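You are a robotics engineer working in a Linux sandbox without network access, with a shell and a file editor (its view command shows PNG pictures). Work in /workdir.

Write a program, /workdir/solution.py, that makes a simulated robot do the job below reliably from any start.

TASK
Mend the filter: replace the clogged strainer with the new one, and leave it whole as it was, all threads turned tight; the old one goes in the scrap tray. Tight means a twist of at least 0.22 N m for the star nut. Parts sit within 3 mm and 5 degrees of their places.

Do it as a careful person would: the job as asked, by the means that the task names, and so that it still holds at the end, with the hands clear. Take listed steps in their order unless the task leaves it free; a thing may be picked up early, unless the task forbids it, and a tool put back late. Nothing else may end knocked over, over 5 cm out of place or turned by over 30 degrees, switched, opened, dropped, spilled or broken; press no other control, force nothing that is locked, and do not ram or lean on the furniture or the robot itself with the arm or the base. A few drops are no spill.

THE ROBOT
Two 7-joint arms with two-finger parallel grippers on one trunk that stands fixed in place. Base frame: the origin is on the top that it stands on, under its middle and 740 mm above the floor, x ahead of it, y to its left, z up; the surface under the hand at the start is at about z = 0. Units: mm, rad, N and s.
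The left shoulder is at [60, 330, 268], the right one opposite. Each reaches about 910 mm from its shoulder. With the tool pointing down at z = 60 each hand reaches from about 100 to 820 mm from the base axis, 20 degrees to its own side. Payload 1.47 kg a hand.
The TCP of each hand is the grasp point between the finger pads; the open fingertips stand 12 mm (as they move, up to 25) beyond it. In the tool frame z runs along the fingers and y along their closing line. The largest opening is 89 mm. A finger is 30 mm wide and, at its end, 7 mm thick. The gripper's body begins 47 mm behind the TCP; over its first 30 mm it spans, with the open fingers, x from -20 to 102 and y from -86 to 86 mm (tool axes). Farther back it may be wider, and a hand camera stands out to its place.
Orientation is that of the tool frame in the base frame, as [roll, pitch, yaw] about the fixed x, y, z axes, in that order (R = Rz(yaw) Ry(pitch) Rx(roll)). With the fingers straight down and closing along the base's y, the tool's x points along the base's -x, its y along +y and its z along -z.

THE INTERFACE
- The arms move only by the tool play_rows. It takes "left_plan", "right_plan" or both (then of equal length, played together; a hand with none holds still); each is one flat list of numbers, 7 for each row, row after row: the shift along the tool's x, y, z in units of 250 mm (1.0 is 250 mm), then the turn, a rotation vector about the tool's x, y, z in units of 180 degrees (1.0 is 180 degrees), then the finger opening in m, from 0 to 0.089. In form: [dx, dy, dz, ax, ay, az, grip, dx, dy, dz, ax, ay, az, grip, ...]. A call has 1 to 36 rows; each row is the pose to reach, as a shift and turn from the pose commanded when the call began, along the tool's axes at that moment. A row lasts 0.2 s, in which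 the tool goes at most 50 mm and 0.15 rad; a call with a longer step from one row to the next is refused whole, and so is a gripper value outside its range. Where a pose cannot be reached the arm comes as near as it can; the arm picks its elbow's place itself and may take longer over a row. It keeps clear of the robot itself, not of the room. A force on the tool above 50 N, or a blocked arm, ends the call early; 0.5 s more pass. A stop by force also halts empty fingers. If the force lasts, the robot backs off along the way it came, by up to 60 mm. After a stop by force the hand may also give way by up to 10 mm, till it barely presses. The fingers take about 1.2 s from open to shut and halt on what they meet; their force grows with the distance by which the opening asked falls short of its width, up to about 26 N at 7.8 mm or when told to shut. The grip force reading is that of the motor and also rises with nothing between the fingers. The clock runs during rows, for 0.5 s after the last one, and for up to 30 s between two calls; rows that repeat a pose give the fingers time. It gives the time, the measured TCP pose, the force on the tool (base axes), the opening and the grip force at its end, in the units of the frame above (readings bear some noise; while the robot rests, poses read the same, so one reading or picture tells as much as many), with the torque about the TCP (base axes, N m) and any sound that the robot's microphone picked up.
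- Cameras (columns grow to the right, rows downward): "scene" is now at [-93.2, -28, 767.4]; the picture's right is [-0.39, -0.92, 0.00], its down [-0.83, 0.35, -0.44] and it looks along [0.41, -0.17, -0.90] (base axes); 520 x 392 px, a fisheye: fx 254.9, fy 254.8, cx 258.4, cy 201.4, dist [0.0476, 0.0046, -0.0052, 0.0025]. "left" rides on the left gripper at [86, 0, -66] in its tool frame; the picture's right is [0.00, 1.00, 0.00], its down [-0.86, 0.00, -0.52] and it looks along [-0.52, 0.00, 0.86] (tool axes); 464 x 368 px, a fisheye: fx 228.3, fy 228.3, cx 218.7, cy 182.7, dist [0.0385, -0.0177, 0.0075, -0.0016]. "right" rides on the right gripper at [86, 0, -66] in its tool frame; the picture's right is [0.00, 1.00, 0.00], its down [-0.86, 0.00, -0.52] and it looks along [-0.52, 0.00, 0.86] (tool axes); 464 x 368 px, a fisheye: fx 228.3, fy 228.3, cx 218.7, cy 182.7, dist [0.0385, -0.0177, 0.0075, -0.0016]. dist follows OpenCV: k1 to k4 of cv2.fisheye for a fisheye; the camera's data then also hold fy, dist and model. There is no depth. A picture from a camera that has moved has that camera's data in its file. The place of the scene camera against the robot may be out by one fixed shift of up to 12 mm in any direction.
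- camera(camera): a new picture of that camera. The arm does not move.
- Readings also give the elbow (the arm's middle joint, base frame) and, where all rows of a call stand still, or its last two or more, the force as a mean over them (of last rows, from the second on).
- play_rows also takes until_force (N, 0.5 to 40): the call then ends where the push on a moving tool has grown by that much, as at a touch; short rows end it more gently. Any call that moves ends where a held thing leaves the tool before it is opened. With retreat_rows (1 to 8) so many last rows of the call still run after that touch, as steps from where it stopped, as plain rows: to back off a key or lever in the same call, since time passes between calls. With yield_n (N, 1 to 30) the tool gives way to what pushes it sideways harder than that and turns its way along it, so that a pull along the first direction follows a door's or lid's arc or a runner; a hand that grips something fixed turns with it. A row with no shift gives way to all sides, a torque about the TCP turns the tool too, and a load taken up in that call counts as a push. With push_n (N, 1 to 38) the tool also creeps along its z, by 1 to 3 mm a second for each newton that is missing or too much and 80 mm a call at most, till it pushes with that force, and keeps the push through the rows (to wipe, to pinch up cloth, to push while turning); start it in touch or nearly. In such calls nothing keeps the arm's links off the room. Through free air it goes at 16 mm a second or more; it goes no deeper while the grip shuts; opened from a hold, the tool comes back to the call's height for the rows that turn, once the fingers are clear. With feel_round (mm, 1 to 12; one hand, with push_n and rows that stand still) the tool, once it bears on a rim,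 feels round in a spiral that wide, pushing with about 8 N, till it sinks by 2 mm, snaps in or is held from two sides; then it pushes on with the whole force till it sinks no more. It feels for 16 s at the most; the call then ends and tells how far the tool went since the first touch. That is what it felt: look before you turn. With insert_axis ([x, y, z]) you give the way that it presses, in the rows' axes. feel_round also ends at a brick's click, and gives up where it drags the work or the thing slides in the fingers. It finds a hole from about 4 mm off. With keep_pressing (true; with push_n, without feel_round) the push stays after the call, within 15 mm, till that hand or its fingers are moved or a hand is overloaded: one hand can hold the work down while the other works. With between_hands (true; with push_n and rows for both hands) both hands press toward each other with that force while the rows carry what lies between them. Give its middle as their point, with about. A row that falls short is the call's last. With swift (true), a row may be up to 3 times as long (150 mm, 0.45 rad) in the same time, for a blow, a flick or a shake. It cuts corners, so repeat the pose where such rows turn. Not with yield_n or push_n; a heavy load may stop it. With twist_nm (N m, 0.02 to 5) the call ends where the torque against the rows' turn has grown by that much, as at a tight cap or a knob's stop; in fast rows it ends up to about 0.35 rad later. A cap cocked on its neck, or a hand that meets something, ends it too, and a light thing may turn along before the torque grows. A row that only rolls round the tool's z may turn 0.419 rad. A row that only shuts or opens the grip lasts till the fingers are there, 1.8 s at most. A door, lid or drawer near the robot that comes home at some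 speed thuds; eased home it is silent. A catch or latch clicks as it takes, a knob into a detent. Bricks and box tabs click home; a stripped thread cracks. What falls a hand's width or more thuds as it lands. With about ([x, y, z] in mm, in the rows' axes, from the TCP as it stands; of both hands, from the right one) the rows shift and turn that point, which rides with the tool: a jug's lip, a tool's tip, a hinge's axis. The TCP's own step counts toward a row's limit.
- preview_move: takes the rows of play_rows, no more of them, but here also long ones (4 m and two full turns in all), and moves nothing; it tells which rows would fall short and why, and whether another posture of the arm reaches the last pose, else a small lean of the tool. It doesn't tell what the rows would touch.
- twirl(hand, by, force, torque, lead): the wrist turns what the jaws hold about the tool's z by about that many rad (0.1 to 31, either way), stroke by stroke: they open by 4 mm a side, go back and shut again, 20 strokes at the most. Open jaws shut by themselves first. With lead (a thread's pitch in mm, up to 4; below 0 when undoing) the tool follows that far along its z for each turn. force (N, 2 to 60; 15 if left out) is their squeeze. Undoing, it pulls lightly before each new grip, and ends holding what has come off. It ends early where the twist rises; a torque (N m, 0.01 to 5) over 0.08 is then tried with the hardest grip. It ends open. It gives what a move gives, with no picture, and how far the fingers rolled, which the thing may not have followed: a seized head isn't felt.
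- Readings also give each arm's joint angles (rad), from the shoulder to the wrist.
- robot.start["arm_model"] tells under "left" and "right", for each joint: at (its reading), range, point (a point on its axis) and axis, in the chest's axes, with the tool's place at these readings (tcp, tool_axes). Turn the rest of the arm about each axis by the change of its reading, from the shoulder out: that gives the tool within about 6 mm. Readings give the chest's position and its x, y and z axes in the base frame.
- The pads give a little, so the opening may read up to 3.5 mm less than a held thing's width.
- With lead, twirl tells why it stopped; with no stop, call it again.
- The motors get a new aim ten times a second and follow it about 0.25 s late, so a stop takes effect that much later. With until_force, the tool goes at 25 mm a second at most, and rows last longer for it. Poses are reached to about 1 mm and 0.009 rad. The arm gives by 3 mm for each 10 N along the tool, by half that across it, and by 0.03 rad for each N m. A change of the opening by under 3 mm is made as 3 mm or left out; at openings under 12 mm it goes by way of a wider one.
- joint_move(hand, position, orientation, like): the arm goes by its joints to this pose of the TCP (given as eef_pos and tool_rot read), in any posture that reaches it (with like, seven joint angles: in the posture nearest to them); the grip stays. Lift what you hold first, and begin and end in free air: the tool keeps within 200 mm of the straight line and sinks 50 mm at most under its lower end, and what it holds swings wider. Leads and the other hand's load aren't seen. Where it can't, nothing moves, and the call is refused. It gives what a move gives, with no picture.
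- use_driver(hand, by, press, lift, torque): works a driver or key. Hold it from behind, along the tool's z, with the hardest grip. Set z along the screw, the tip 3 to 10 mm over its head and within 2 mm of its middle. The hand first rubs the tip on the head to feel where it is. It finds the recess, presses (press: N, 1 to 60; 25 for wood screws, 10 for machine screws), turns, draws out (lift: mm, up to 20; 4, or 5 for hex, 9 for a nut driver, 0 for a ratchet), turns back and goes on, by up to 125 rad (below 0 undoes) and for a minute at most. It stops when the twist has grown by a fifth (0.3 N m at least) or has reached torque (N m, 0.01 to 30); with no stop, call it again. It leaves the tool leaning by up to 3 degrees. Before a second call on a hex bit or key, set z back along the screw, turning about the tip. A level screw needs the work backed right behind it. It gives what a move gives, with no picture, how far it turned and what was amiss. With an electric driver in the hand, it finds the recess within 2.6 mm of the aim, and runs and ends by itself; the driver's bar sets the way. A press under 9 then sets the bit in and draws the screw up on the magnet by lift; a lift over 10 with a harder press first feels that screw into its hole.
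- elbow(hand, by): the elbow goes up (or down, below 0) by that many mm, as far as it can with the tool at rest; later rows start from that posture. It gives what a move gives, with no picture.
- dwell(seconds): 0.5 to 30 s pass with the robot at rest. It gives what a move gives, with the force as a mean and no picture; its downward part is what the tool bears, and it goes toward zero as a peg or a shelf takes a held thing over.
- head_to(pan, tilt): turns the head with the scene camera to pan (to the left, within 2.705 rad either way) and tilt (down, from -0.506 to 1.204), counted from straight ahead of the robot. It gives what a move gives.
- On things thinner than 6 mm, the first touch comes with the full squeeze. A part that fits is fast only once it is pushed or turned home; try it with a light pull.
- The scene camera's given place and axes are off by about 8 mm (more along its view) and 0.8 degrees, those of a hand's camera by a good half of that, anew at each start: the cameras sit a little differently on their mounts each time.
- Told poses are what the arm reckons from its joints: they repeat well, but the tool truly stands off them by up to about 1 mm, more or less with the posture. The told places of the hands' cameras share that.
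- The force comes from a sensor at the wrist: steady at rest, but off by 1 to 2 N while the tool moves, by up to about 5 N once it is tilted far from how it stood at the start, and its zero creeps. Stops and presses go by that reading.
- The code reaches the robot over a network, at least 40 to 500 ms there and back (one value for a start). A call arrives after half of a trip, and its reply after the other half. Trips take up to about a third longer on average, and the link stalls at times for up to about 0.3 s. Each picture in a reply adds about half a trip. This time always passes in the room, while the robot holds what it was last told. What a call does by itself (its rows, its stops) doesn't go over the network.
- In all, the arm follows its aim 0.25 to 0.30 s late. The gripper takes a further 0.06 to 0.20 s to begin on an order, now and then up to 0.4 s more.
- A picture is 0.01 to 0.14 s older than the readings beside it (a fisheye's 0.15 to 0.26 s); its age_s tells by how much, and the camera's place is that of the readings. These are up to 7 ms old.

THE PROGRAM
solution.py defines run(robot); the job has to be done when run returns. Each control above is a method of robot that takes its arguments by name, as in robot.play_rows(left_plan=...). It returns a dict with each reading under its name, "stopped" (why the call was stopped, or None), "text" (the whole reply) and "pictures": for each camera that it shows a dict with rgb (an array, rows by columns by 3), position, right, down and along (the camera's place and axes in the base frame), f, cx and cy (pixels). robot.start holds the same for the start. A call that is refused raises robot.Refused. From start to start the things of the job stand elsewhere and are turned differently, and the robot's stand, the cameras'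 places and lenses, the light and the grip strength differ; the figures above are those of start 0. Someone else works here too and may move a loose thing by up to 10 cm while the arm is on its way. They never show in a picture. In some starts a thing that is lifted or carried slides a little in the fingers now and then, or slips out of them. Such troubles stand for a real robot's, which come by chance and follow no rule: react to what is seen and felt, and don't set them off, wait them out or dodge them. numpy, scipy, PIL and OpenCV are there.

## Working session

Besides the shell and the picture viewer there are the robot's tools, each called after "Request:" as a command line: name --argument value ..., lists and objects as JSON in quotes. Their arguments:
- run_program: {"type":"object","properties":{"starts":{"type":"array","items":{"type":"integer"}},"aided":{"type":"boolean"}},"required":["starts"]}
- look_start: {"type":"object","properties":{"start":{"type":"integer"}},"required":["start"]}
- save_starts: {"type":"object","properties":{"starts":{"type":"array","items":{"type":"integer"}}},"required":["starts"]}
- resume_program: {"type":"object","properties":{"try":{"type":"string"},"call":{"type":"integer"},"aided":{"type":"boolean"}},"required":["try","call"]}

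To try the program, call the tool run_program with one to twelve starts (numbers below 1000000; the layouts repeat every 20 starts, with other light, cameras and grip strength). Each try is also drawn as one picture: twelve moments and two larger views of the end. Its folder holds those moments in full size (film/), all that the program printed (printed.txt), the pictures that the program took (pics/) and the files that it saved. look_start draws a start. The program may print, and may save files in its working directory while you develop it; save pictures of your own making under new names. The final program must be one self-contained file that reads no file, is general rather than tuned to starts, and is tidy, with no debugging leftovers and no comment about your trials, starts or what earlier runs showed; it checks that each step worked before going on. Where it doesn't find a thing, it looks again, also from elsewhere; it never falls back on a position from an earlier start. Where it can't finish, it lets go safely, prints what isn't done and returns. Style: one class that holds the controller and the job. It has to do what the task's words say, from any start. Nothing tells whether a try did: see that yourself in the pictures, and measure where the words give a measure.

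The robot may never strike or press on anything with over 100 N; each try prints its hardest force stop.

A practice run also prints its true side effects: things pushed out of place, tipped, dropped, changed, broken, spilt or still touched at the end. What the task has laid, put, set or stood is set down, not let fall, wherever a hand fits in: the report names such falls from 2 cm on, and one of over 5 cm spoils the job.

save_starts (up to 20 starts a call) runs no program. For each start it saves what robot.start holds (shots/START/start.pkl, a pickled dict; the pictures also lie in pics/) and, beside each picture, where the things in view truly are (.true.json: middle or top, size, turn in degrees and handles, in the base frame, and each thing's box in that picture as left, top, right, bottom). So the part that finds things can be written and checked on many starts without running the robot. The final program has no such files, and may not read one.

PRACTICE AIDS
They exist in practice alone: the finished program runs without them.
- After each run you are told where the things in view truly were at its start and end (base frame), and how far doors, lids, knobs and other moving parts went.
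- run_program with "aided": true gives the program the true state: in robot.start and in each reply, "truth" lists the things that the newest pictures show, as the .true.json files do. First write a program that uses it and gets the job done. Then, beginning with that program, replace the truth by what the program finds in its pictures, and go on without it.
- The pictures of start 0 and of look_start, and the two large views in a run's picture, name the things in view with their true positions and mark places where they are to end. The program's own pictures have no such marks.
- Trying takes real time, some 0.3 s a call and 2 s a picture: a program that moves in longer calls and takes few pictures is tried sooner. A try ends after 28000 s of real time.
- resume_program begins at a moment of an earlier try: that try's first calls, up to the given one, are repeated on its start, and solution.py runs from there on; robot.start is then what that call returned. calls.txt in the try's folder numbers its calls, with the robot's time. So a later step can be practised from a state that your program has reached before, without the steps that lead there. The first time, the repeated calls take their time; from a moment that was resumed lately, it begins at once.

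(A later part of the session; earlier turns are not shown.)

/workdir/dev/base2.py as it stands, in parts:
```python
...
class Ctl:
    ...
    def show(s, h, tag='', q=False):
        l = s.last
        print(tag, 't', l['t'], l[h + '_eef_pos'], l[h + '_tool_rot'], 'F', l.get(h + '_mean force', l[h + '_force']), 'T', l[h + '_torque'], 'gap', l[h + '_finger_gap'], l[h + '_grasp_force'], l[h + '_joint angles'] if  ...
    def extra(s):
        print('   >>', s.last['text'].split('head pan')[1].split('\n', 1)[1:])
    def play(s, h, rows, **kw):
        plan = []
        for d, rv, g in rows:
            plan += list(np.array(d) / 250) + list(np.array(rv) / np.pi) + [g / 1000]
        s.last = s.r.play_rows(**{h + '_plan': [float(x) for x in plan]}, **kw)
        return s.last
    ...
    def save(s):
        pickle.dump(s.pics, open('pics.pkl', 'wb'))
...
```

Request:
resume_program --try "runs/010_start0" --call 168 --aided true

```text
start 0: the program ran to its end; ended at 542 s after 29 calls; force stops 0; side effects: none; picture: runs/011_start0/film.png
truly, at the start (base frame, mm): strainer middle [101.0, 130.0, 36.0], turned -90.0 degrees; filter dome middle [240.0, 50.0, 85.0], turned -90.0 degrees; star nut middle [240.0, 50.0, 139.0], turned -90.0 degrees; clogged strainer middle [240.0, 50.0, 76.0], turned -90.0 degrees; scrap top [270.0, -310.0, 4.0], turned -90.0 degrees; leaflet middle [512.0, 32.0, 133.0], turned -89.0 degrees; scrap tray middle [270.0, -310.0, 18.0], turned -90.0 degrees
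truly, at the end (base frame, mm): strainer middle [101.0, 130.0, 36.0], turned -90.0 degrees; filter dome middle [240.0, 51.0, 85.0], turned -90.0 degrees; star nut middle [240.0, 50.0, 139.0], turned 51.0 degrees; clogged strainer middle [240.0, 50.0, 76.0], turned -90.0 degrees; scrap top [270.0, -310.0, 4.0], turned -90.0 degrees; leaflet middle [512.0, 32.0, 133.0], turned -89.0 degrees; scrap tray middle [270.0, -310.0, 18.0], turned -90.0 degrees
9.2 25.8  
   >> []
open t 510.9 [240.0, 50.1, 161.0] [-3.138, 0.0, -1.609] F [-0.24, 0.49, -0.12] T [-0.04, -0.04, -0.02] gap 52.5 0.0  
shut t 512.8 [239.9, 50.1, 160.9] [-3.138, 0.0, -1.611] F [-0.36, 0.63, 0.15] T [-0.15, 0.18, -0.21] gap 39.2 26.3  
undo 0 t 514.2 [239.9, 50.1, 160.9] [-3.139, 0.002, -1.604] F [-0.39, 1.94, 2.48] T [0.03, -0.08, -0.22] gap 39.2 25.7  
   truth [('star nut', [240.0, 50.0, 139.0], 38.0, 0)]
undo 1 t 515.6 [240.2, 49.9, 160.4] [-3.138, 0.002, -1.579] F [0.23, 0.07, 0.39] T [-0.09, 0.08, -0.51] gap 39.2 25.5  
   truth [('star nut', [240.0, 50.0, 139.0], 38.0, 0)]
undo 2 t 517.1 [240.2, 49.9, 160.4] [-3.14, 0.002, -1.562] F [0.25, 0.2, 0.45] T [0.08, -0.28, -0.25] gap 39.5 26.1  
   truth [('star nut', [240.0, 50.0, 139.0], 39.0, 0)]
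undo 3 t 518.5 [240.3, 49.7, 160.4] [-3.14, 0.003, -1.541] F [0.02, 0.34, 0.18] T [-0.1, 0.18, -0.41] gap 39.5 26.1  
   truth [('star nut', [240.0, 50.0, 139.0], 39.0, 0)]
undo 4 t 520.0 [240.3, 49.7, 160.3] [-3.14, 0.004, -1.524] F [-0.09, 0.48, 0.14] T [0.03, -0.09, -0.29] gap 39.5 26.1  
   truth [('star nut', [240.0, 50.0, 139.0], 39.0, 0)]
undo 5 t 521.4 [240.3, 49.6, 160.3] [-3.14, 0.005, -1.502] F [0.0, 0.2, 0.17] T [-0.08, 0.07, -0.51] gap 39.5 26.2  
   truth [('star nut', [240.0, 50.0, 139.0], 39.0, 0)]
undo 6 t 522.8 [240.2, 49.5, 160.3] [-3.138, 0.001, -1.476] F [-0.12, 0.09, 0.12] T [0.11, -0.22, -0.23] gap 39.5 25.7  
   truth [('star nut', [240.0, 50.0, 139.0], 40.0, 0)]
undo 7 t 524.3 [240.3, 49.5, 160.2] [-3.138, 0.002, -1.459] F [-0.02, 0.15, 0.1] T [-0.03, 0.12, -0.49] gap 39.5 26.1  
   truth [('star nut', [240.0, 50.0, 139.0], 40.0, 0)]
undo 8 t 525.7 [240.3, 49.4, 160.2] [-3.138, 0.002, -1.438] F [0.2, 0.06, 0.14] T [0.02, -0.09, -0.42] gap 39.5 25.4  
   truth [('star nut', [240.0, 50.0, 139.0], 40.0, 0)]
undo 9 t 527.1 [240.1, 49.4, 160.2] [-3.14, 0.002, -1.419] F [0.02, 0.33, 0.12] T [0.02, -0.23, -0.31] gap 40.0 25.9  
   truth [('star nut', [240.0, 50.0, 139.0], 40.0, 0)]
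undo t 528.9 [240.3, 49.8, 160.2] [-3.138, -0.004, -0.41] F [-0.15, -0.19, 0.36] T [0.1, 0.05, -0.03] gap 38.5 26.0  
twirl t 542.3 [240.3, 49.6, 159.9] [-3.138, -0.007, -0.924] F [-0.38, 0.45, 0.25] T [-0.03, -0.08, -0.02] gap 58.0 0.1 [0.621, -0.407, 0.374, 2.621, 0.182, 0.904, -0.068] the twist at the wrist rose to the torque asked for
   >> ['fingers rolled: 0.349\nstrokes: 2\nstopped: the twist at the wrist rose to the torque asked for']
   truth [('star nut', [240.0, 50.0, 139.0], 51.0, 0)]
```

```bash
cd /workdir; cut -c1-230 $(ls -d runs/* | tail -1)/printed.txt | grep -v '>> \[\]' | head -40
```

```text
fine 0 t 485.6 [239.8, 49.8, 159.9] [-3.14, -0.002, -0.829] F [-0.49, 0.17, 0.71] T [-0.28, 0.41, -0.08] gap 38.8 26.3  
   truth [('star nut', [240.0, 50.0, 139.0], 60.0, 0)]
fine 1 t 487.0 [239.8, 49.8, 159.8] [-3.139, -0.003, -0.847] F [-0.33, 0.2, 0.34] T [0.2, -0.46, -0.02] gap 38.8 26.1  
   truth [('star nut', [240.0, 50.0, 139.0], 59.0, 0)]
fine 2 t 488.4 [239.8, 49.8, 159.8] [-3.138, -0.004, -0.869] F [-0.41, 0.41, 0.48] T [0.15, -0.39, 0.24] gap 38.8 26.1  
   truth [('star nut', [240.0, 50.0, 139.0], 57.0, 0)]
fine 3 t 489.9 [239.8, 49.8, 159.8] [-3.138, -0.003, -0.887] F [-0.36, 0.37, 0.44] T [0.13, -0.35, 0.24] gap 38.8 25.9  
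   truth [('star nut', [240.0, 50.0, 139.0], 56.0, 0)]
fine 4 t 491.3 [239.8, 49.8, 159.7] [-3.138, -0.004, -0.907] F [-0.25, 0.27, 0.5] T [-0.3, 0.47, -0.12] gap 38.8 26.2  
   truth [('star nut', [240.0, 50.0, 139.0], 55.0, 0)]
fine 5 t 492.7 [239.8, 49.8, 159.6] [-3.138, -0.003, -0.927] F [-0.84, 0.1, 0.89] T [-0.21, 0.34, -0.16] gap 38.8 25.4  
   truth [('star nut', [240.0, 50.0, 139.0], 54.0, 0)]
fine 6 t 494.2 [239.8, 49.8, 159.6] [-3.138, -0.003, -0.943] F [-0.84, 0.02, 0.71] T [0.05, -0.18, -0.03] gap 38.8 25.4  
   truth [('star nut', [240.0, 50.0, 139.0], 53.0, 0)]
fine 7 t 495.6 [239.8, 49.8, 159.5] [-3.138, -0.004, -0.965] F [-0.42, 0.0, 0.74] T [0.21, -0.55, 0.3] gap 38.8 25.7  
   truth [('star nut', [240.0, 50.0, 139.0], 51.0, 0)]
fine 8 t 497.8 [239.8, 49.8, 159.6] [-3.14, -0.004, -0.984] F [-0.17, -0.45, 0.08] T [-0.17, 0.27, 0.15] gap 38.8 26.0  
   truth [('star nut', [240.0, 50.0, 139.0], 50.0, 0)]
fine 9 t 499.3 [239.8, 49.8, 159.7] [-3.14, -0.003, -1.005] F [-0.64, -0.2, 0.17] T [-0.21, 0.28, -0.1] gap 38.8 25.9  
   truth [('star nut', [240.0, 50.0, 139.0], 49.0, 0)]
more 0 t 501.1 [239.8, 49.9, 159.8] [3.141, -0.004, -1.141] F [-0.77, -0.4, -0.04] T [-0.21, 0.4, 0.32] gap 38.8 25.7  
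   truth [('star nut', [240.0, 50.0, 139.0], 42.0, 0)]
more 1 t 502.9 [239.8, 50.0, 159.9] [-3.14, 0.0, -1.293] F [-0.99, 0.48, 0.14] T [-0.06, 0.08, 0.32] gap 39.5 25.4  
   truth [('star nut', [240.0, 50.0, 139.0], 38.0, 0)]
more 2 t 504.7 [239.9, 50.5, 160.6] [-3.14, 0.0, -1.449] F [-0.29, 0.65, 0.22] T [0.0, 0.09, 0.28] gap 40.0 25.6  
   truth [('star nut', [240.0, 50.0, 139.0], 38.0, 0)]
more 3 t 506.6 [239.9, 50.1, 161.0] [-3.138, 0.0, -1.604] F [0.07, 0.95, 0.11] T [-0.09, 0.18, 0.04] gap 39.2 26.4  
   truth [('star nut', [240.0, 50.0, 139.0], 38.0, 0)]
dwell t 508.2 [239.9, 50.1, 161.0] [-3.138, 0.0, -1.609] F [0.06, 0.73, 0.1] T [0.02, -0.24, 0.07] gap 39.2 25.8  
open t 510.9 [240.0, 50.1, 161.0] [-3.138, 0.0, -1.609] F [-0.24, 0.49, -0.12] T [-0.04, -0.04, -0.02] gap 52.5 0.0  
shut t 512.8 [239.9, 50.1, 160.9] [-3.138, 0.0, -1.611] F [-0.36, 0.63, 0.15] T [-0.15, 0.18, -0.21] gap 39.2 26.3  
undo 0 t 514.2 [239.9, 50.1, 160.9] [-3.139, 0.002, -1.604] F [-0.39, 1.94, 2.48] T [0.03, -0.08, -0.22] gap 39.2 25.7  
   truth [('star nut', [240.0, 50.0, 139.0], 38.0, 0)]
undo 1 t 515.6 [240.2, 49.9, 160.4] [-3.138, 0.002, -1.579] F [0.23, 0.07, 0.39] T [-0.09, 0.08, -0.51] gap 39.2 25.5  
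   truth [('star nut', [240.0, 50.0, 139.0], 38.0, 0)]
undo 2 t 517.1 [240.2, 49.9, 160.4] [-3.14, 0.002, -1.562] F [0.25, 0.2, 0.45] T [0.08, -0.28, -0.25] gap 39.5 26.1  
   truth [('star nut', [240.0, 50.0, 139.0], 39.0, 0)]
undo 3 t 518.5 [240.3, 49.7, 160.4] [-3.14, 0.003, -1.541] F [0.02, 0.34, 0.18] T [-0.1, 0.18, -0.41] gap 39.5 26.1  
   truth [('star nut', [240.0, 50.0, 139.0], 39.0, 0)]
undo 4 t 520.0 [240.3, 49.7, 160.3] [-3.14, 0.004, -1.524] F [-0.09, 0.48, 0.14] T [0.03, -0.09, -0.29] gap 39.5 26.1  
```

```bash
cd /workdir; cat > dev/e9.py <<'EOF'
def run(robot):
    c = Ctl(robot)
    h = 'left'
    def spin(a, n, lead=0, hold=0, **kw):
        c.play(h, [([0, 0, lead * i / n], [0, 0, -a * i / n], c.grip[h]) for i in list(range(1, n + 1)) + [n] * hold], **kw)
    def yaw():
        return [t['yaw'] for t in c.last['truth'] if t['name'] == 'star nut']
    def regrip():
        c.play(h, [([0, 0, 0], [0, 0, 0], 50)]); c.play(h, [([0, 0, 0], [0, 0, 0], 0)])
    spin(0.35, 3); regrip()
    for k in range(15):
        spin(-0.052, 1); T = [c.last['left_torque'][2]]
        for i in range(7):
            c.last = robot.dwell(seconds=0.5); T.append(c.last['left_torque'][2])
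        print(yaw(), c.last['left_tool_rot'][2], T, round(np.mean(T), 3))
    for tw in (0.1, 0.2, 0.3):
        spin(1.0, 3); regrip(); print('from', yaw())
        spin(-1.2, 30, twist_nm=tw); print(tw, yaw(), c.last['left_torque'], c.last['stopped'])
        spin(-0.6, 15, twist_nm=tw); print(tw, yaw(), c.last['left_torque'], c.last['stopped'])
    spin(1.0, 3)
    c.last = robot.twirl(hand=h, by=3, force=60, lead=1.25, torque=0.35); c.show(h, 'twirl'); c.extra(); print(yaw())
    c.last = robot.twirl(hand=h, by=3, force=60, lead=1.25, torque=0.35); c.show(h, 'twirl'); c.extra(); print(yaw())
    c.last = robot.twirl(hand=h, by=1, force=60, lead=1.25, torque=0.5); c.show(h, 'twirl'); c.extra(); print(yaw())
EOF
cat dev/base2.py dev/e9.py > solution.py
```

```text
(no output)
```

Request:
resume_program --try "runs/010_start0" --call 168 --aided true

```text
start 0: the program ran to its end; ended at 694 s after 142 calls; force stops 0; side effects: none; picture: runs/012_start0/film.png
truly, at the start (base frame, mm): strainer middle [101.0, 130.0, 36.0], turned -90.0 degrees; filter dome middle [240.0, 50.0, 85.0], turned -90.0 degrees; star nut middle [240.0, 50.0, 139.0], turned -90.0 degrees; clogged strainer middle [240.0, 50.0, 76.0], turned -90.0 degrees; scrap top [270.0, -310.0, 4.0], turned -90.0 degrees; leaflet middle [512.0, 32.0, 133.0], turned -89.0 degrees; scrap tray middle [270.0, -310.0, 18.0], turned -90.0 degrees
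truly, at the end (base frame, mm): strainer middle [101.0, 130.0, 36.0], turned -90.0 degrees; filter dome middle [240.0, 51.0, 85.0], turned -90.0 degrees; star nut middle [240.0, 50.0, 139.0], turned 44.0 degrees; clogged strainer middle [240.0, 50.0, 76.0], turned -90.0 degrees; scrap top [270.0, -310.0, 4.0], turned -90.0 degrees; leaflet middle [512.0, 32.0, 133.0], turned -89.0 degrees; scrap tray middle [270.0, -310.0, 18.0], turned -90.0 degrees
0.01, -0.02, -0.02, -0.01, -0.01, -0.01, -0.01] -0.01
[62.0] -0.771 [0.07, -0.11, -0.08, 0.05, 0.07, 0.08, 0.08, 0.02] 0.022
[59.0] -0.822 [0.12, 0.15, 0.15, -0.12, -0.12, 0.15, 0.16, 0.12] 0.076
[56.0] -0.874 [-0.06, -0.24, 0.16, 0.27, -0.22, 0.27, -0.25, 0.02] -0.006
[53.0] -0.923 [0.17, -0.19, 0.25, 0.19, -0.13, 0.19, 0.28, 0.09] 0.106
[50.0] -0.979 [0.27, -0.19, -0.2, 0.13, -0.11, -0.22, -0.23, 0.3] -0.031
[47.0] -1.028 [0.56, 0.4, 0.4, 0.39, -0.07, -0.2, -0.22, -0.07] 0.149
[45.0] -1.077 [0.37, -0.02, -0.09, 0.16, -0.09, -0.14, 0.4, 0.19] 0.098
[42.0] -1.127 [0.72, 0.62, -0.03, -0.09, 0.46, -0.1, -0.15, 0.47] 0.237
[40.0] -1.18 [0.51, 0.6, 0.2, -0.05, 0.45, 0.08, 0.43, -0.02] 0.275
[39.0] -1.232 [0.63, 0.34, 0.52, 0.03, 0.34, 0.41, 0.18, -0.01] 0.305
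from [91.0]
0.1 [62.0] [-0.44, 0.33, -0.03] stopped in row 14 (left hand): the torque grew by the amount asked; the commanded pose is now the measured one
0.1 [61.0] [0.23, -0.17, -0.13] stopped in row 2 (left hand): the torque grew by the amount asked; the commanded pose is now the measured one
from [118.0]
0.2 [58.0] [0.41, -0.51, 0.03] stopped in row 28 (left hand): the torque grew by the amount asked; the commanded pose is now the measured one
0.2 [57.0] [-0.19, 0.31, -0.25] stopped in row 3 (left hand): the torque grew by the amount asked; the commanded pose is now the measured one
from [115.0]
0.3 [55.0] [0.33, -0.47, -0.04] stopped in row 27 (left hand): the torque grew by the amount asked; the commanded pose is now the measured one
0.3 [54.0] [0.11, -0.1, -0.26] stopped in row 3 (left hand): the torque grew by the amount asked; the commanded pose is now the measured one
twirl t 666.9 [240.3, 49.8, 159.6] [3.14, -0.009, -0.45] F [0.02, 0.32, 0.08] T [-0.05, 0.0, -0.01] gap 58.0 0.1  the twist at the wrist rose to the torque asked for
   >> ['fingers rolled: 0.942\nstrokes: 2\nstopped: the twist at the wrist rose to the torque asked for']
[49.0]
twirl t 680.7 [240.7, 49.5, 159.4] [3.141, -0.011, -0.518] F [-0.13, 0.43, -0.29] T [-0.05, -0.04, -0.01] gap 58.0 0.0  the twist at the wrist rose to the torque asked for
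   >> ['fingers rolled: 0.0\nstrokes: 2\nstopped: the twist at the wrist rose to the torque asked for']
[45.0]
twirl t 694.4 [241.3, 49.2, 159.2] [3.141, -0.011, -0.525] F [-0.52, 0.18, -0.21] T [-0.02, -0.14, 0.0] gap 58.0 0.0  the twist at the wrist rose to the torque asked for
   >> ['fingers rolled: 0.0\nstrokes: 2\nstopped: the twist at the wrist rose to the torque asked for']
[44.0]
```

```bash
cd /workdir; cut -c1-230 $(ls -d runs/* | tail -1)/printed.txt | head -10
```

```text
[78.0] -0.51 [-0.03, -0.02, -0.02, -0.01, -0.01, -0.02, 0.0, -0.03] -0.018
[75.0] -0.562 [0.02, 0.01, 0.01, 0.0, 0.01, -0.05, -0.02, 0.0] -0.002
[72.0] -0.612 [0.0, 0.01, 0.01, 0.01, 0.02, 0.02, 0.02, 0.02] 0.014
[69.0] -0.665 [0.02, 0.0, 0.01, 0.01, 0.01, 0.01, 0.01, 0.0] 0.009
[66.0] -0.716 [0.01, -0.01, -0.02, -0.02, -0.01, -0.01, -0.01, -0.01] -0.01
[62.0] -0.771 [0.07, -0.11, -0.08, 0.05, 0.07, 0.08, 0.08, 0.02] 0.022
[59.0] -0.822 [0.12, 0.15, 0.15, -0.12, -0.12, 0.15, 0.16, 0.12] 0.076
[56.0] -0.874 [-0.06, -0.24, 0.16, 0.27, -0.22, 0.27, -0.25, 0.02] -0.006
[53.0] -0.923 [0.17, -0.19, 0.25, 0.19, -0.13, 0.19, 0.28, 0.09] 0.106
[50.0] -0.979 [0.27, -0.19, -0.2, 0.13, -0.11, -0.22, -0.23, 0.3] -0.031
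```

```bash
cd /workdir; cat > dev/e10.py <<'EOF'
def run(robot):
    c = Ctl(robot)
    h = 'left'
    def spin(a, n, lead=0, hold=0, **kw):
        c.play(h, [([0, 0, lead * i / n], [0, 0, -a * i / n], c.grip[h]) for i in list(range(1, n + 1)) + [n] * hold], **kw)
    def yaw():
        return [t['yaw'] for t in c.last['truth'] if t['name'] == 'star nut']
    for k in range(13):
        T = [c.last['left_torque'][2]]
        for i in range(5):
            c.last = robot.dwell(seconds=0.5); T.append(c.last['left_torque'][2])
        print(yaw(), c.last['left_tool_rot'][2], T, round(np.mean(T), 3))
        spin(0.045, 1)
    for k in range(12):
        spin(-0.06, 1); T = [c.last['left_torque'][2]]
        for i in range(3):
            c.last = robot.dwell(seconds=0.5); T.append(c.last['left_torque'][2])
        print(yaw(), c.last['left_tool_rot'][2], T, round(np.mean(T), 3))
EOF
cat dev/base2.py dev/e10.py > solution.py
```

```text
(no output)
```

Request:
resume_program --try "runs/004_start0" --call 42 --aided true

```text
start 0: the program ran to its end; ended at 203 s after 126 calls; force stops 0; side effects: wj filter nut is still touched; picture: runs/013_start0/film.png
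truly, at the start (base frame, mm): strainer middle [101.0, 130.0, 36.0], turned -90.0 degrees; filter dome middle [240.0, 50.0, 85.0], turned -90.0 degrees; star nut middle [240.0, 50.0, 139.0], turned -90.0 degrees; clogged strainer middle [240.0, 50.0, 76.0], turned -90.0 degrees; scrap top [270.0, -310.0, 4.0], turned -90.0 degrees; leaflet middle [512.0, 32.0, 133.0], turned -89.0 degrees; scrap tray middle [270.0, -310.0, 18.0], turned -90.0 degrees
truly, at the end (base frame, mm): strainer middle [101.0, 130.0, 36.0], turned -90.0 degrees; filter dome middle [240.0, 50.0, 85.0], turned -90.0 degrees; star nut middle [240.0, 50.0, 139.0], turned -97.0 degrees; clogged strainer middle [240.0, 50.0, 76.0], turned -90.0 degrees; scrap top [270.0, -310.0, 4.0], turned -90.0 degrees; leaflet middle [512.0, 32.0, 133.0], turned -89.0 degrees; scrap tray middle [270.0, -310.0, 18.0], turned -90.0 degrees
[-90.0] -3.14 [-0.09, 0.05, -0.06, -0.05, 0.03, -0.11] -0.038
[-87.0] -3.096 [0.02, -0.04, -0.04, -0.05, -0.04, 0.0] -0.025
[-85.0] -3.053 [-0.04, -0.03, 0.0, -0.01, 0.0, 0.0] -0.013
[-82.0] -3.007 [-0.02, -0.02, -0.01, 0.0, -0.01, -0.01] -0.012
[-80.0] -2.965 [-0.04, -0.03, -0.03, -0.03, -0.03, -0.03] -0.032
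[-77.0] -2.918 [-0.02, -0.02, -0.01, -0.02, -0.02, -0.02] -0.018
[-75.0] -2.871 [-0.04, 0.0, -0.01, 0.0, -0.01, 0.0] -0.01
[-72.0] -2.829 [-0.04, -0.03, -0.03, -0.03, -0.03, -0.03] -0.032
[-69.0] -2.782 [-0.03, -0.02, -0.01, -0.01, -0.01, -0.01] -0.015
[-67.0] -2.738 [-0.02, 0.0, -0.02, -0.01, 0.0, -0.02] -0.012
[-65.0] -2.697 [-0.03, -0.02, -0.02, -0.03, -0.02, -0.02] -0.023
[-62.0] -2.648 [-0.03, -0.01, 0.0, 0.0, 0.0, -0.01] -0.008
[-59.0] -2.604 [-0.03, -0.01, -0.01, -0.01, -0.01, -0.01] -0.013
[-60.0] -2.618 [0.02, 0.0, 0.0, -0.01] 0.002
[-63.0] -2.674 [0.02, 0.02, 0.02, 0.01] 0.017
[-67.0] -2.735 [0.03, 0.01, 0.0, 0.0] 0.01
[-71.0] -2.8 [0.02, 0.01, 0.01, 0.01] 0.012
[-74.0] -2.857 [0.04, 0.01, 0.02, 0.01] 0.02
[-77.0] -2.913 [0.03, 0.02, 0.02, 0.01] 0.02
[-80.0] -2.972 [0.03, 0.02, 0.02, 0.01] 0.02
[-84.0] -3.033 [0.03, 0.01, 0.02, 0.02] 0.02
[-88.0] -3.1 [0.06, 0.01, -0.04, -0.01] 0.005
[-91.0] 3.131 [-0.07, 0.05, 0.09, -0.08] -0.003
[-94.0] 3.068 [-0.02, -0.03, -0.05, 0.04] -0.015
[-97.0] 3.012 [0.33, 0.27, 0.01, -0.07] 0.135
```

```bash
cd /workdir; python3 -c "
import pickle,cv2,numpy as np
ims=[pickle.load(open(f'shots/{i}/start.pkl','rb'))['pictures']['left']['rgb'][::-1,::-1][120:] for i in range(20)]
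g=np.vstack([np.hstack(ims[r*4:r*4+4]) for r in range(5)])
cv2.imwrite('my/m1.png',g[...,::-1])
for i in range(20):
    s=pickle.load(open(f'shots/{i}/start.pkl','rb'))
    p=s['pictures']['left']
    print(i,p['f'],p['fy'],p['cx'],p['cy'],p['dist'],p['rgb'].shape,s['pictures']['scene']['f'])
"
```

```text
0 228.3 228.3 218.7 182.7 [ 0.0385 -0.0177  0.0075 -0.0016] (368, 464, 3) 254.9
1 228.3 228.3 218.7 182.7 [ 0.0385 -0.0177  0.0075 -0.0016] (368, 464, 3) 254.9
2 228.3 228.3 218.7 182.7 [ 0.0385 -0.0177  0.0075 -0.0016] (368, 464, 3) 254.9
3 228.3 228.3 218.7 182.7 [ 0.0385 -0.0177  0.0075 -0.0016] (368, 464, 3) 254.9
4 228.3 228.3 218.7 182.7 [ 0.0385 -0.0177  0.0075 -0.0016] (368, 464, 3) 254.9
5 228.3 228.3 218.7 182.7 [ 0.0385 -0.0177  0.0075 -0.0016] (368, 464, 3) 254.9
6 228.3 228.3 218.7 182.7 [ 0.0385 -0.0177  0.0075 -0.0016] (368, 464, 3) 254.9
7 228.3 228.3 218.7 182.7 [ 0.0385 -0.0177  0.0075 -0.0016] (368, 464, 3) 254.9
8 228.3 228.3 218.7 182.7 [ 0.0385 -0.0177  0.0075 -0.0016] (368, 464, 3) 254.9
9 228.3 228.3 218.7 182.7 [ 0.0385 -0.0177  0.0075 -0.0016] (368, 464, 3) 254.9
10 228.3 228.3 218.7 182.7 [ 0.0385 -0.0177  0.0075 -0.0016] (368, 464, 3) 254.9
11 228.3 228.3 218.7 182.7 [ 0.0385 -0.0177  0.0075 -0.0016] (368, 464, 3) 254.9
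12 228.3 228.3 218.7 182.7 [ 0.0385 -0.0177  0.0075 -0.0016] (368, 464, 3) 254.9
13 228.3 228.3 218.7 182.7 [ 0.0385 -0.0177  0.0075 -0.0016] (368, 464, 3) 254.9
14 228.3 228.3 218.7 182.7 [ 0.0385 -0.0177  0.0075 -0.0016] (368, 464, 3) 254.9
15 228.3 228.3 218.7 182.7 [ 0.0385 -0.0177  0.0075 -0.0016] (368, 464, 3) 254.9
16 228.3 228.3 218.7 182.7 [ 0.0385 -0.0177  0.0075 -0.0016] (368, 464, 3) 254.9
17 228.3 228.3 218.7 182.7 [ 0.0385 -0.0177  0.0075 -0.0016] (368, 464, 3) 254.9
18 228.3 228.3 218.7 182.7 [ 0.0385 -0.0177  0.0075 -0.0016] (368, 464, 3) 254.9
19 228.3 228.3 218.7 182.7 [ 0.0385 -0.0177  0.0075 -0.0016] (368, 464, 3) 254.9
```

View /workdir/my/m1.png

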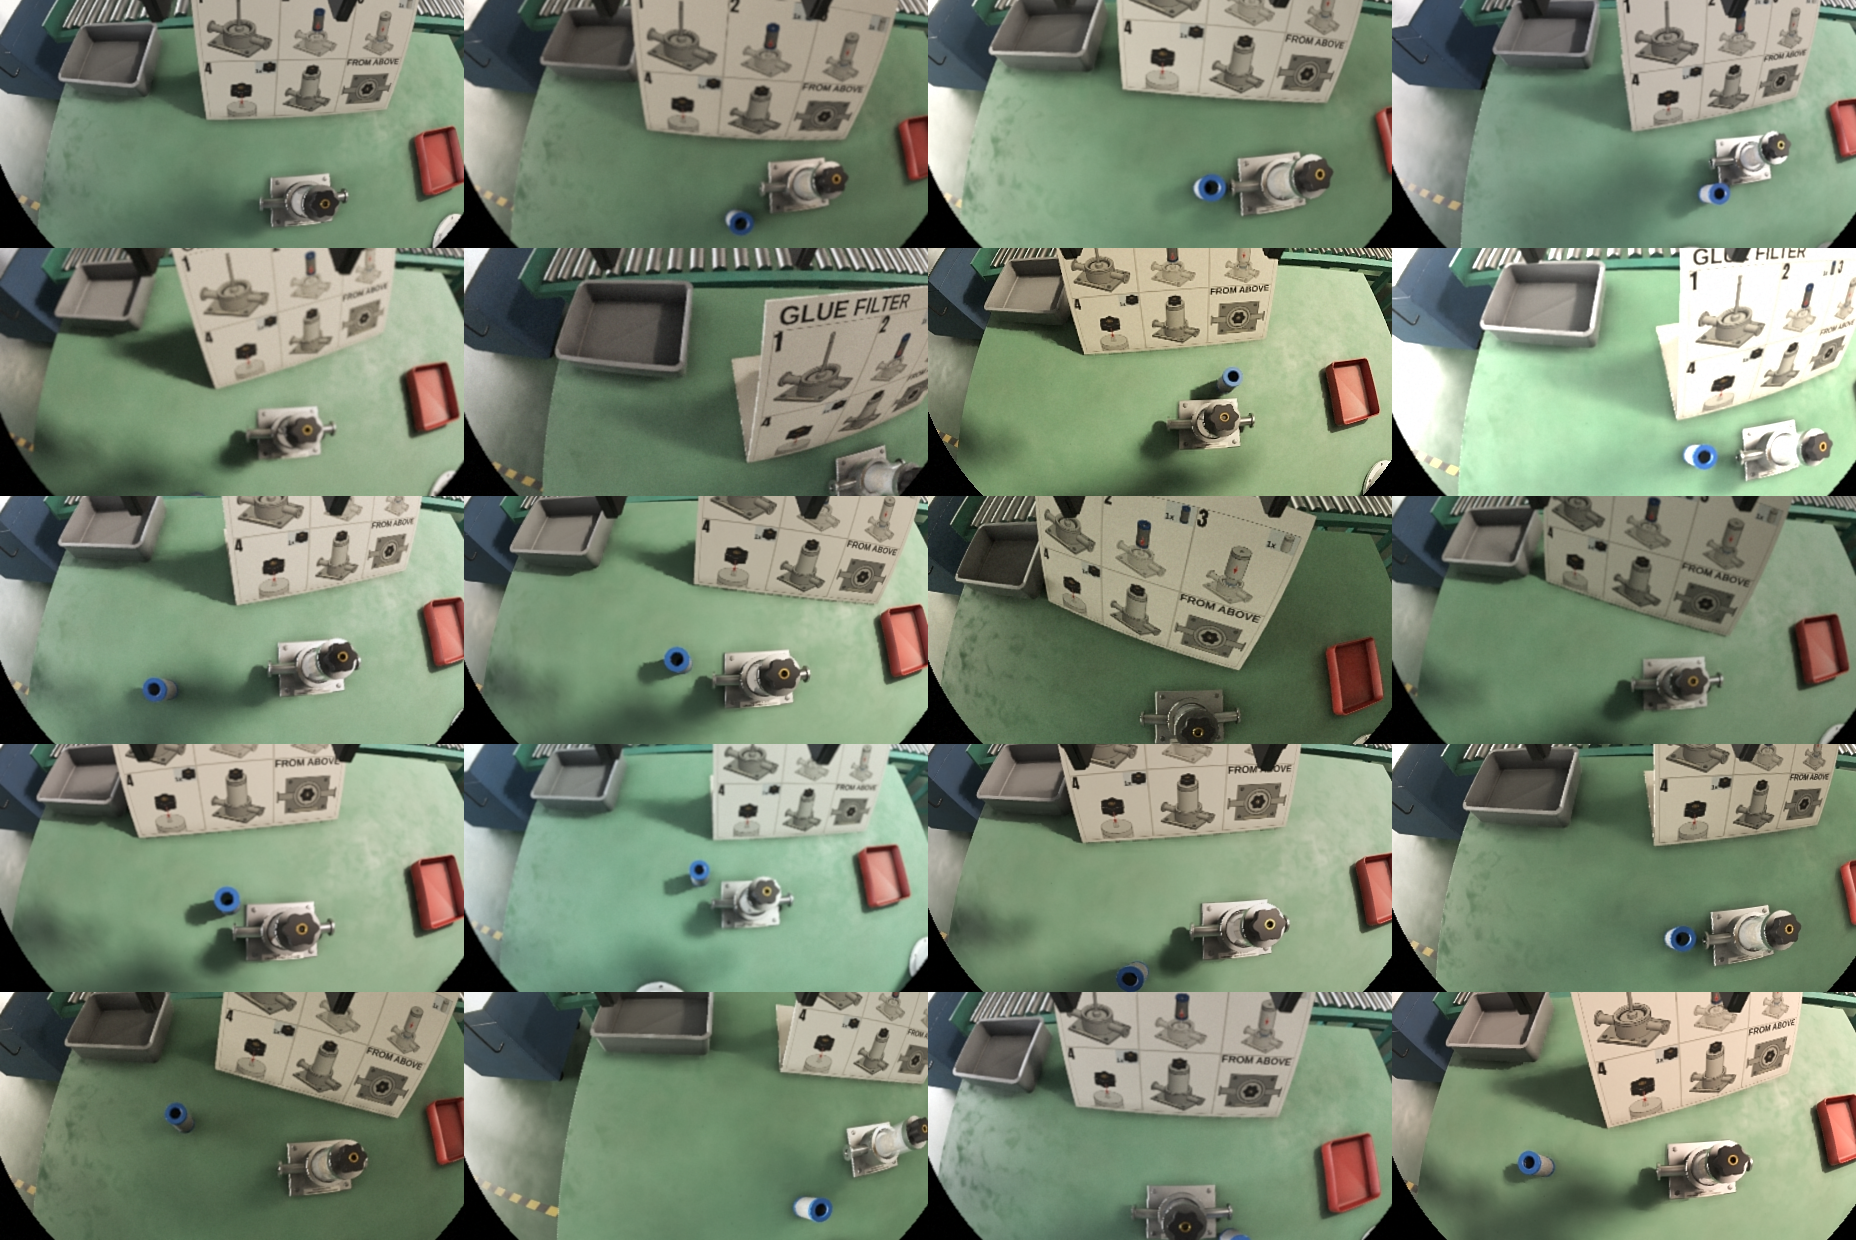

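```bash
cd /workdir; cat > dev/geo.py <<'EOF'
import numpy as np, cv2, pickle, json, glob
from scipy.spatial.transform import Rotation as Rot
from scipy.optimize import least_squares
def load(f):
    p=json.load(open(f[:-4]+'.json')); p['rgb']=cv2.imread(f)[...,::-1].copy(); return p
def frame(p,cal=None):
    A=np.array([p['right'],p['down'],p['along']],float); c=np.array(p['position'],float)
    if cal is not None:
        c=c+cal[:3]@A; A=Rot.from_rotvec(cal[3:]).as_matrix()@A
    return c,A
def proj(p,X,cal=None):
    c,A=frame(p,cal); q=(np.asarray(X,float)-c)@A.T
    r=np.hypot(q[...,0],q[...,1])+1e-9; th=np.arctan2(r,q[...,2]); k=p['dist']; t2=th*th
    s=th*(1+t2*(k[0]+t2*(k[1]+t2*(k[2]+t2*k[3]))))/r
    return np.stack([p['cx']+p['f']*s*q[...,0],p['cy']+p['fy']*s*q[...,1]],-1)
def plan(p,c,half,res,cal=None,img=None):
    g=np.arange(-half,half+res/2,res); X=np.stack(np.broadcast_arrays(c[0]-g[:,None],c[1]-g[None,:],c[2]),-1)
    uv=proj(p,X,cal).astype(np.float32)
    return cv2.remap(p['rgb'] if img is None else img,uv[...,0],uv[...,1],cv2.INTER_CUBIC),X
EOF
cat > dev/t1.py <<'EOF'
import sys; sys.path.insert(0,'dev')
from geo import *
fs=[f'runs/003_start0/pics/{n:03d}_left.png' for n in (19,21,23,25,28,30,35)]+['runs/004_start0/pics/052_left.png']
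P=[load(f) for f in fs]; cal=np.zeros(6); C=np.array([240,50,148.])
for it in range(3):
    uv=[]
    for p in P:
        im,X=plan(p,C,14,0.25,cal); im=im.astype(float)
        w=np.clip(im[...,0]-im[...,2]-15,0,20)
        from scipy.ndimage import binary_fill_holes
        m=binary_fill_holes(cv2.morphologyEx((w>10).astype(np.uint8),cv2.MORPH_CLOSE,np.ones((15,15))))
        uv.append(proj(p,X[m].mean(0),cal))
    r=least_squares(lambda x:np.concatenate([proj(p,C,x)-u for p,u in zip(P,uv)]+[x[:3]/10,x[3:]/0.02]),cal); cal=r.x
    print(cal.round(4),r.fun.round(2))
np.save('dev/cal0.npy',cal)
ims=[plan(p,C,30,0.15,cal)[0] for p in P]
def rings(im,rs):
    im=np.clip(im*1.6,0,255).astype(np.uint8)
    for r in rs:
        for a in np.arange(0,360,6): im[int(round(200+r/.15*np.sin(np.radians(a)))),int(round(200+r/.15*np.cos(np.radians(a))))]=(0,255,255)
    return im
ims=[rings(i,(4,6,17,20)) for i in ims]
L=lambda n:load(f'runs/006_start0/pics/{n:03d}_left.png')
ims2=[plan(L(109),[230.6,220,90],30,.15,cal)[0],plan(L(107),[230.6,220,90],30,.15,cal)[0],plan(L(147),[101,130,72],30,.15,cal)[0],plan(load('runs/008_start0/pics/190_left.png'),[101,130,72],30,.15,cal)[0]]
ims2=[rings(i,rs) for i,rs in zip(ims2,((5,28),(5,28),(10,19),(10,19)))]
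cv2.imwrite('my/m1.png',np.vstack([np.hstack(ims[:4]),np.hstack(ims[4:]),np.hstack(ims2)])[...,::-1])
EOF
python3 dev/t1.py
```

```text
[ 4.12640e+00 -1.30860e+00 -1.13571e+01 -4.30000e-03  4.10000e-03
 -1.53000e-02] [ 0.61 -0.05  0.16 -0.13 -0.15  0.27 -0.38 -0.34  0.46  0.08 -0.55  0.07
 -0.44 -0.04  0.17  0.1   0.41 -0.13 -1.14 -0.22  0.21 -0.76]
[ 4.12420e+00 -1.21720e+00 -1.11622e+01 -4.80000e-03  4.10000e-03
 -1.53000e-02] [ 0.59 -0.06  0.16 -0.12 -0.15  0.13 -0.36 -0.21  0.46  0.07 -0.53 -0.05
 -0.45  0.05  0.16  0.14  0.41 -0.12 -1.12 -0.24  0.21 -0.76]
[ 4.12930e+00 -1.20890e+00 -1.11731e+01 -4.80000e-03  4.20000e-03
 -1.53000e-02] [ 0.58 -0.06  0.16 -0.14 -0.16  0.14 -0.34 -0.21  0.45  0.08 -0.53 -0.05
 -0.45  0.05  0.17  0.15  0.41 -0.12 -1.12 -0.24  0.21 -0.76]
```

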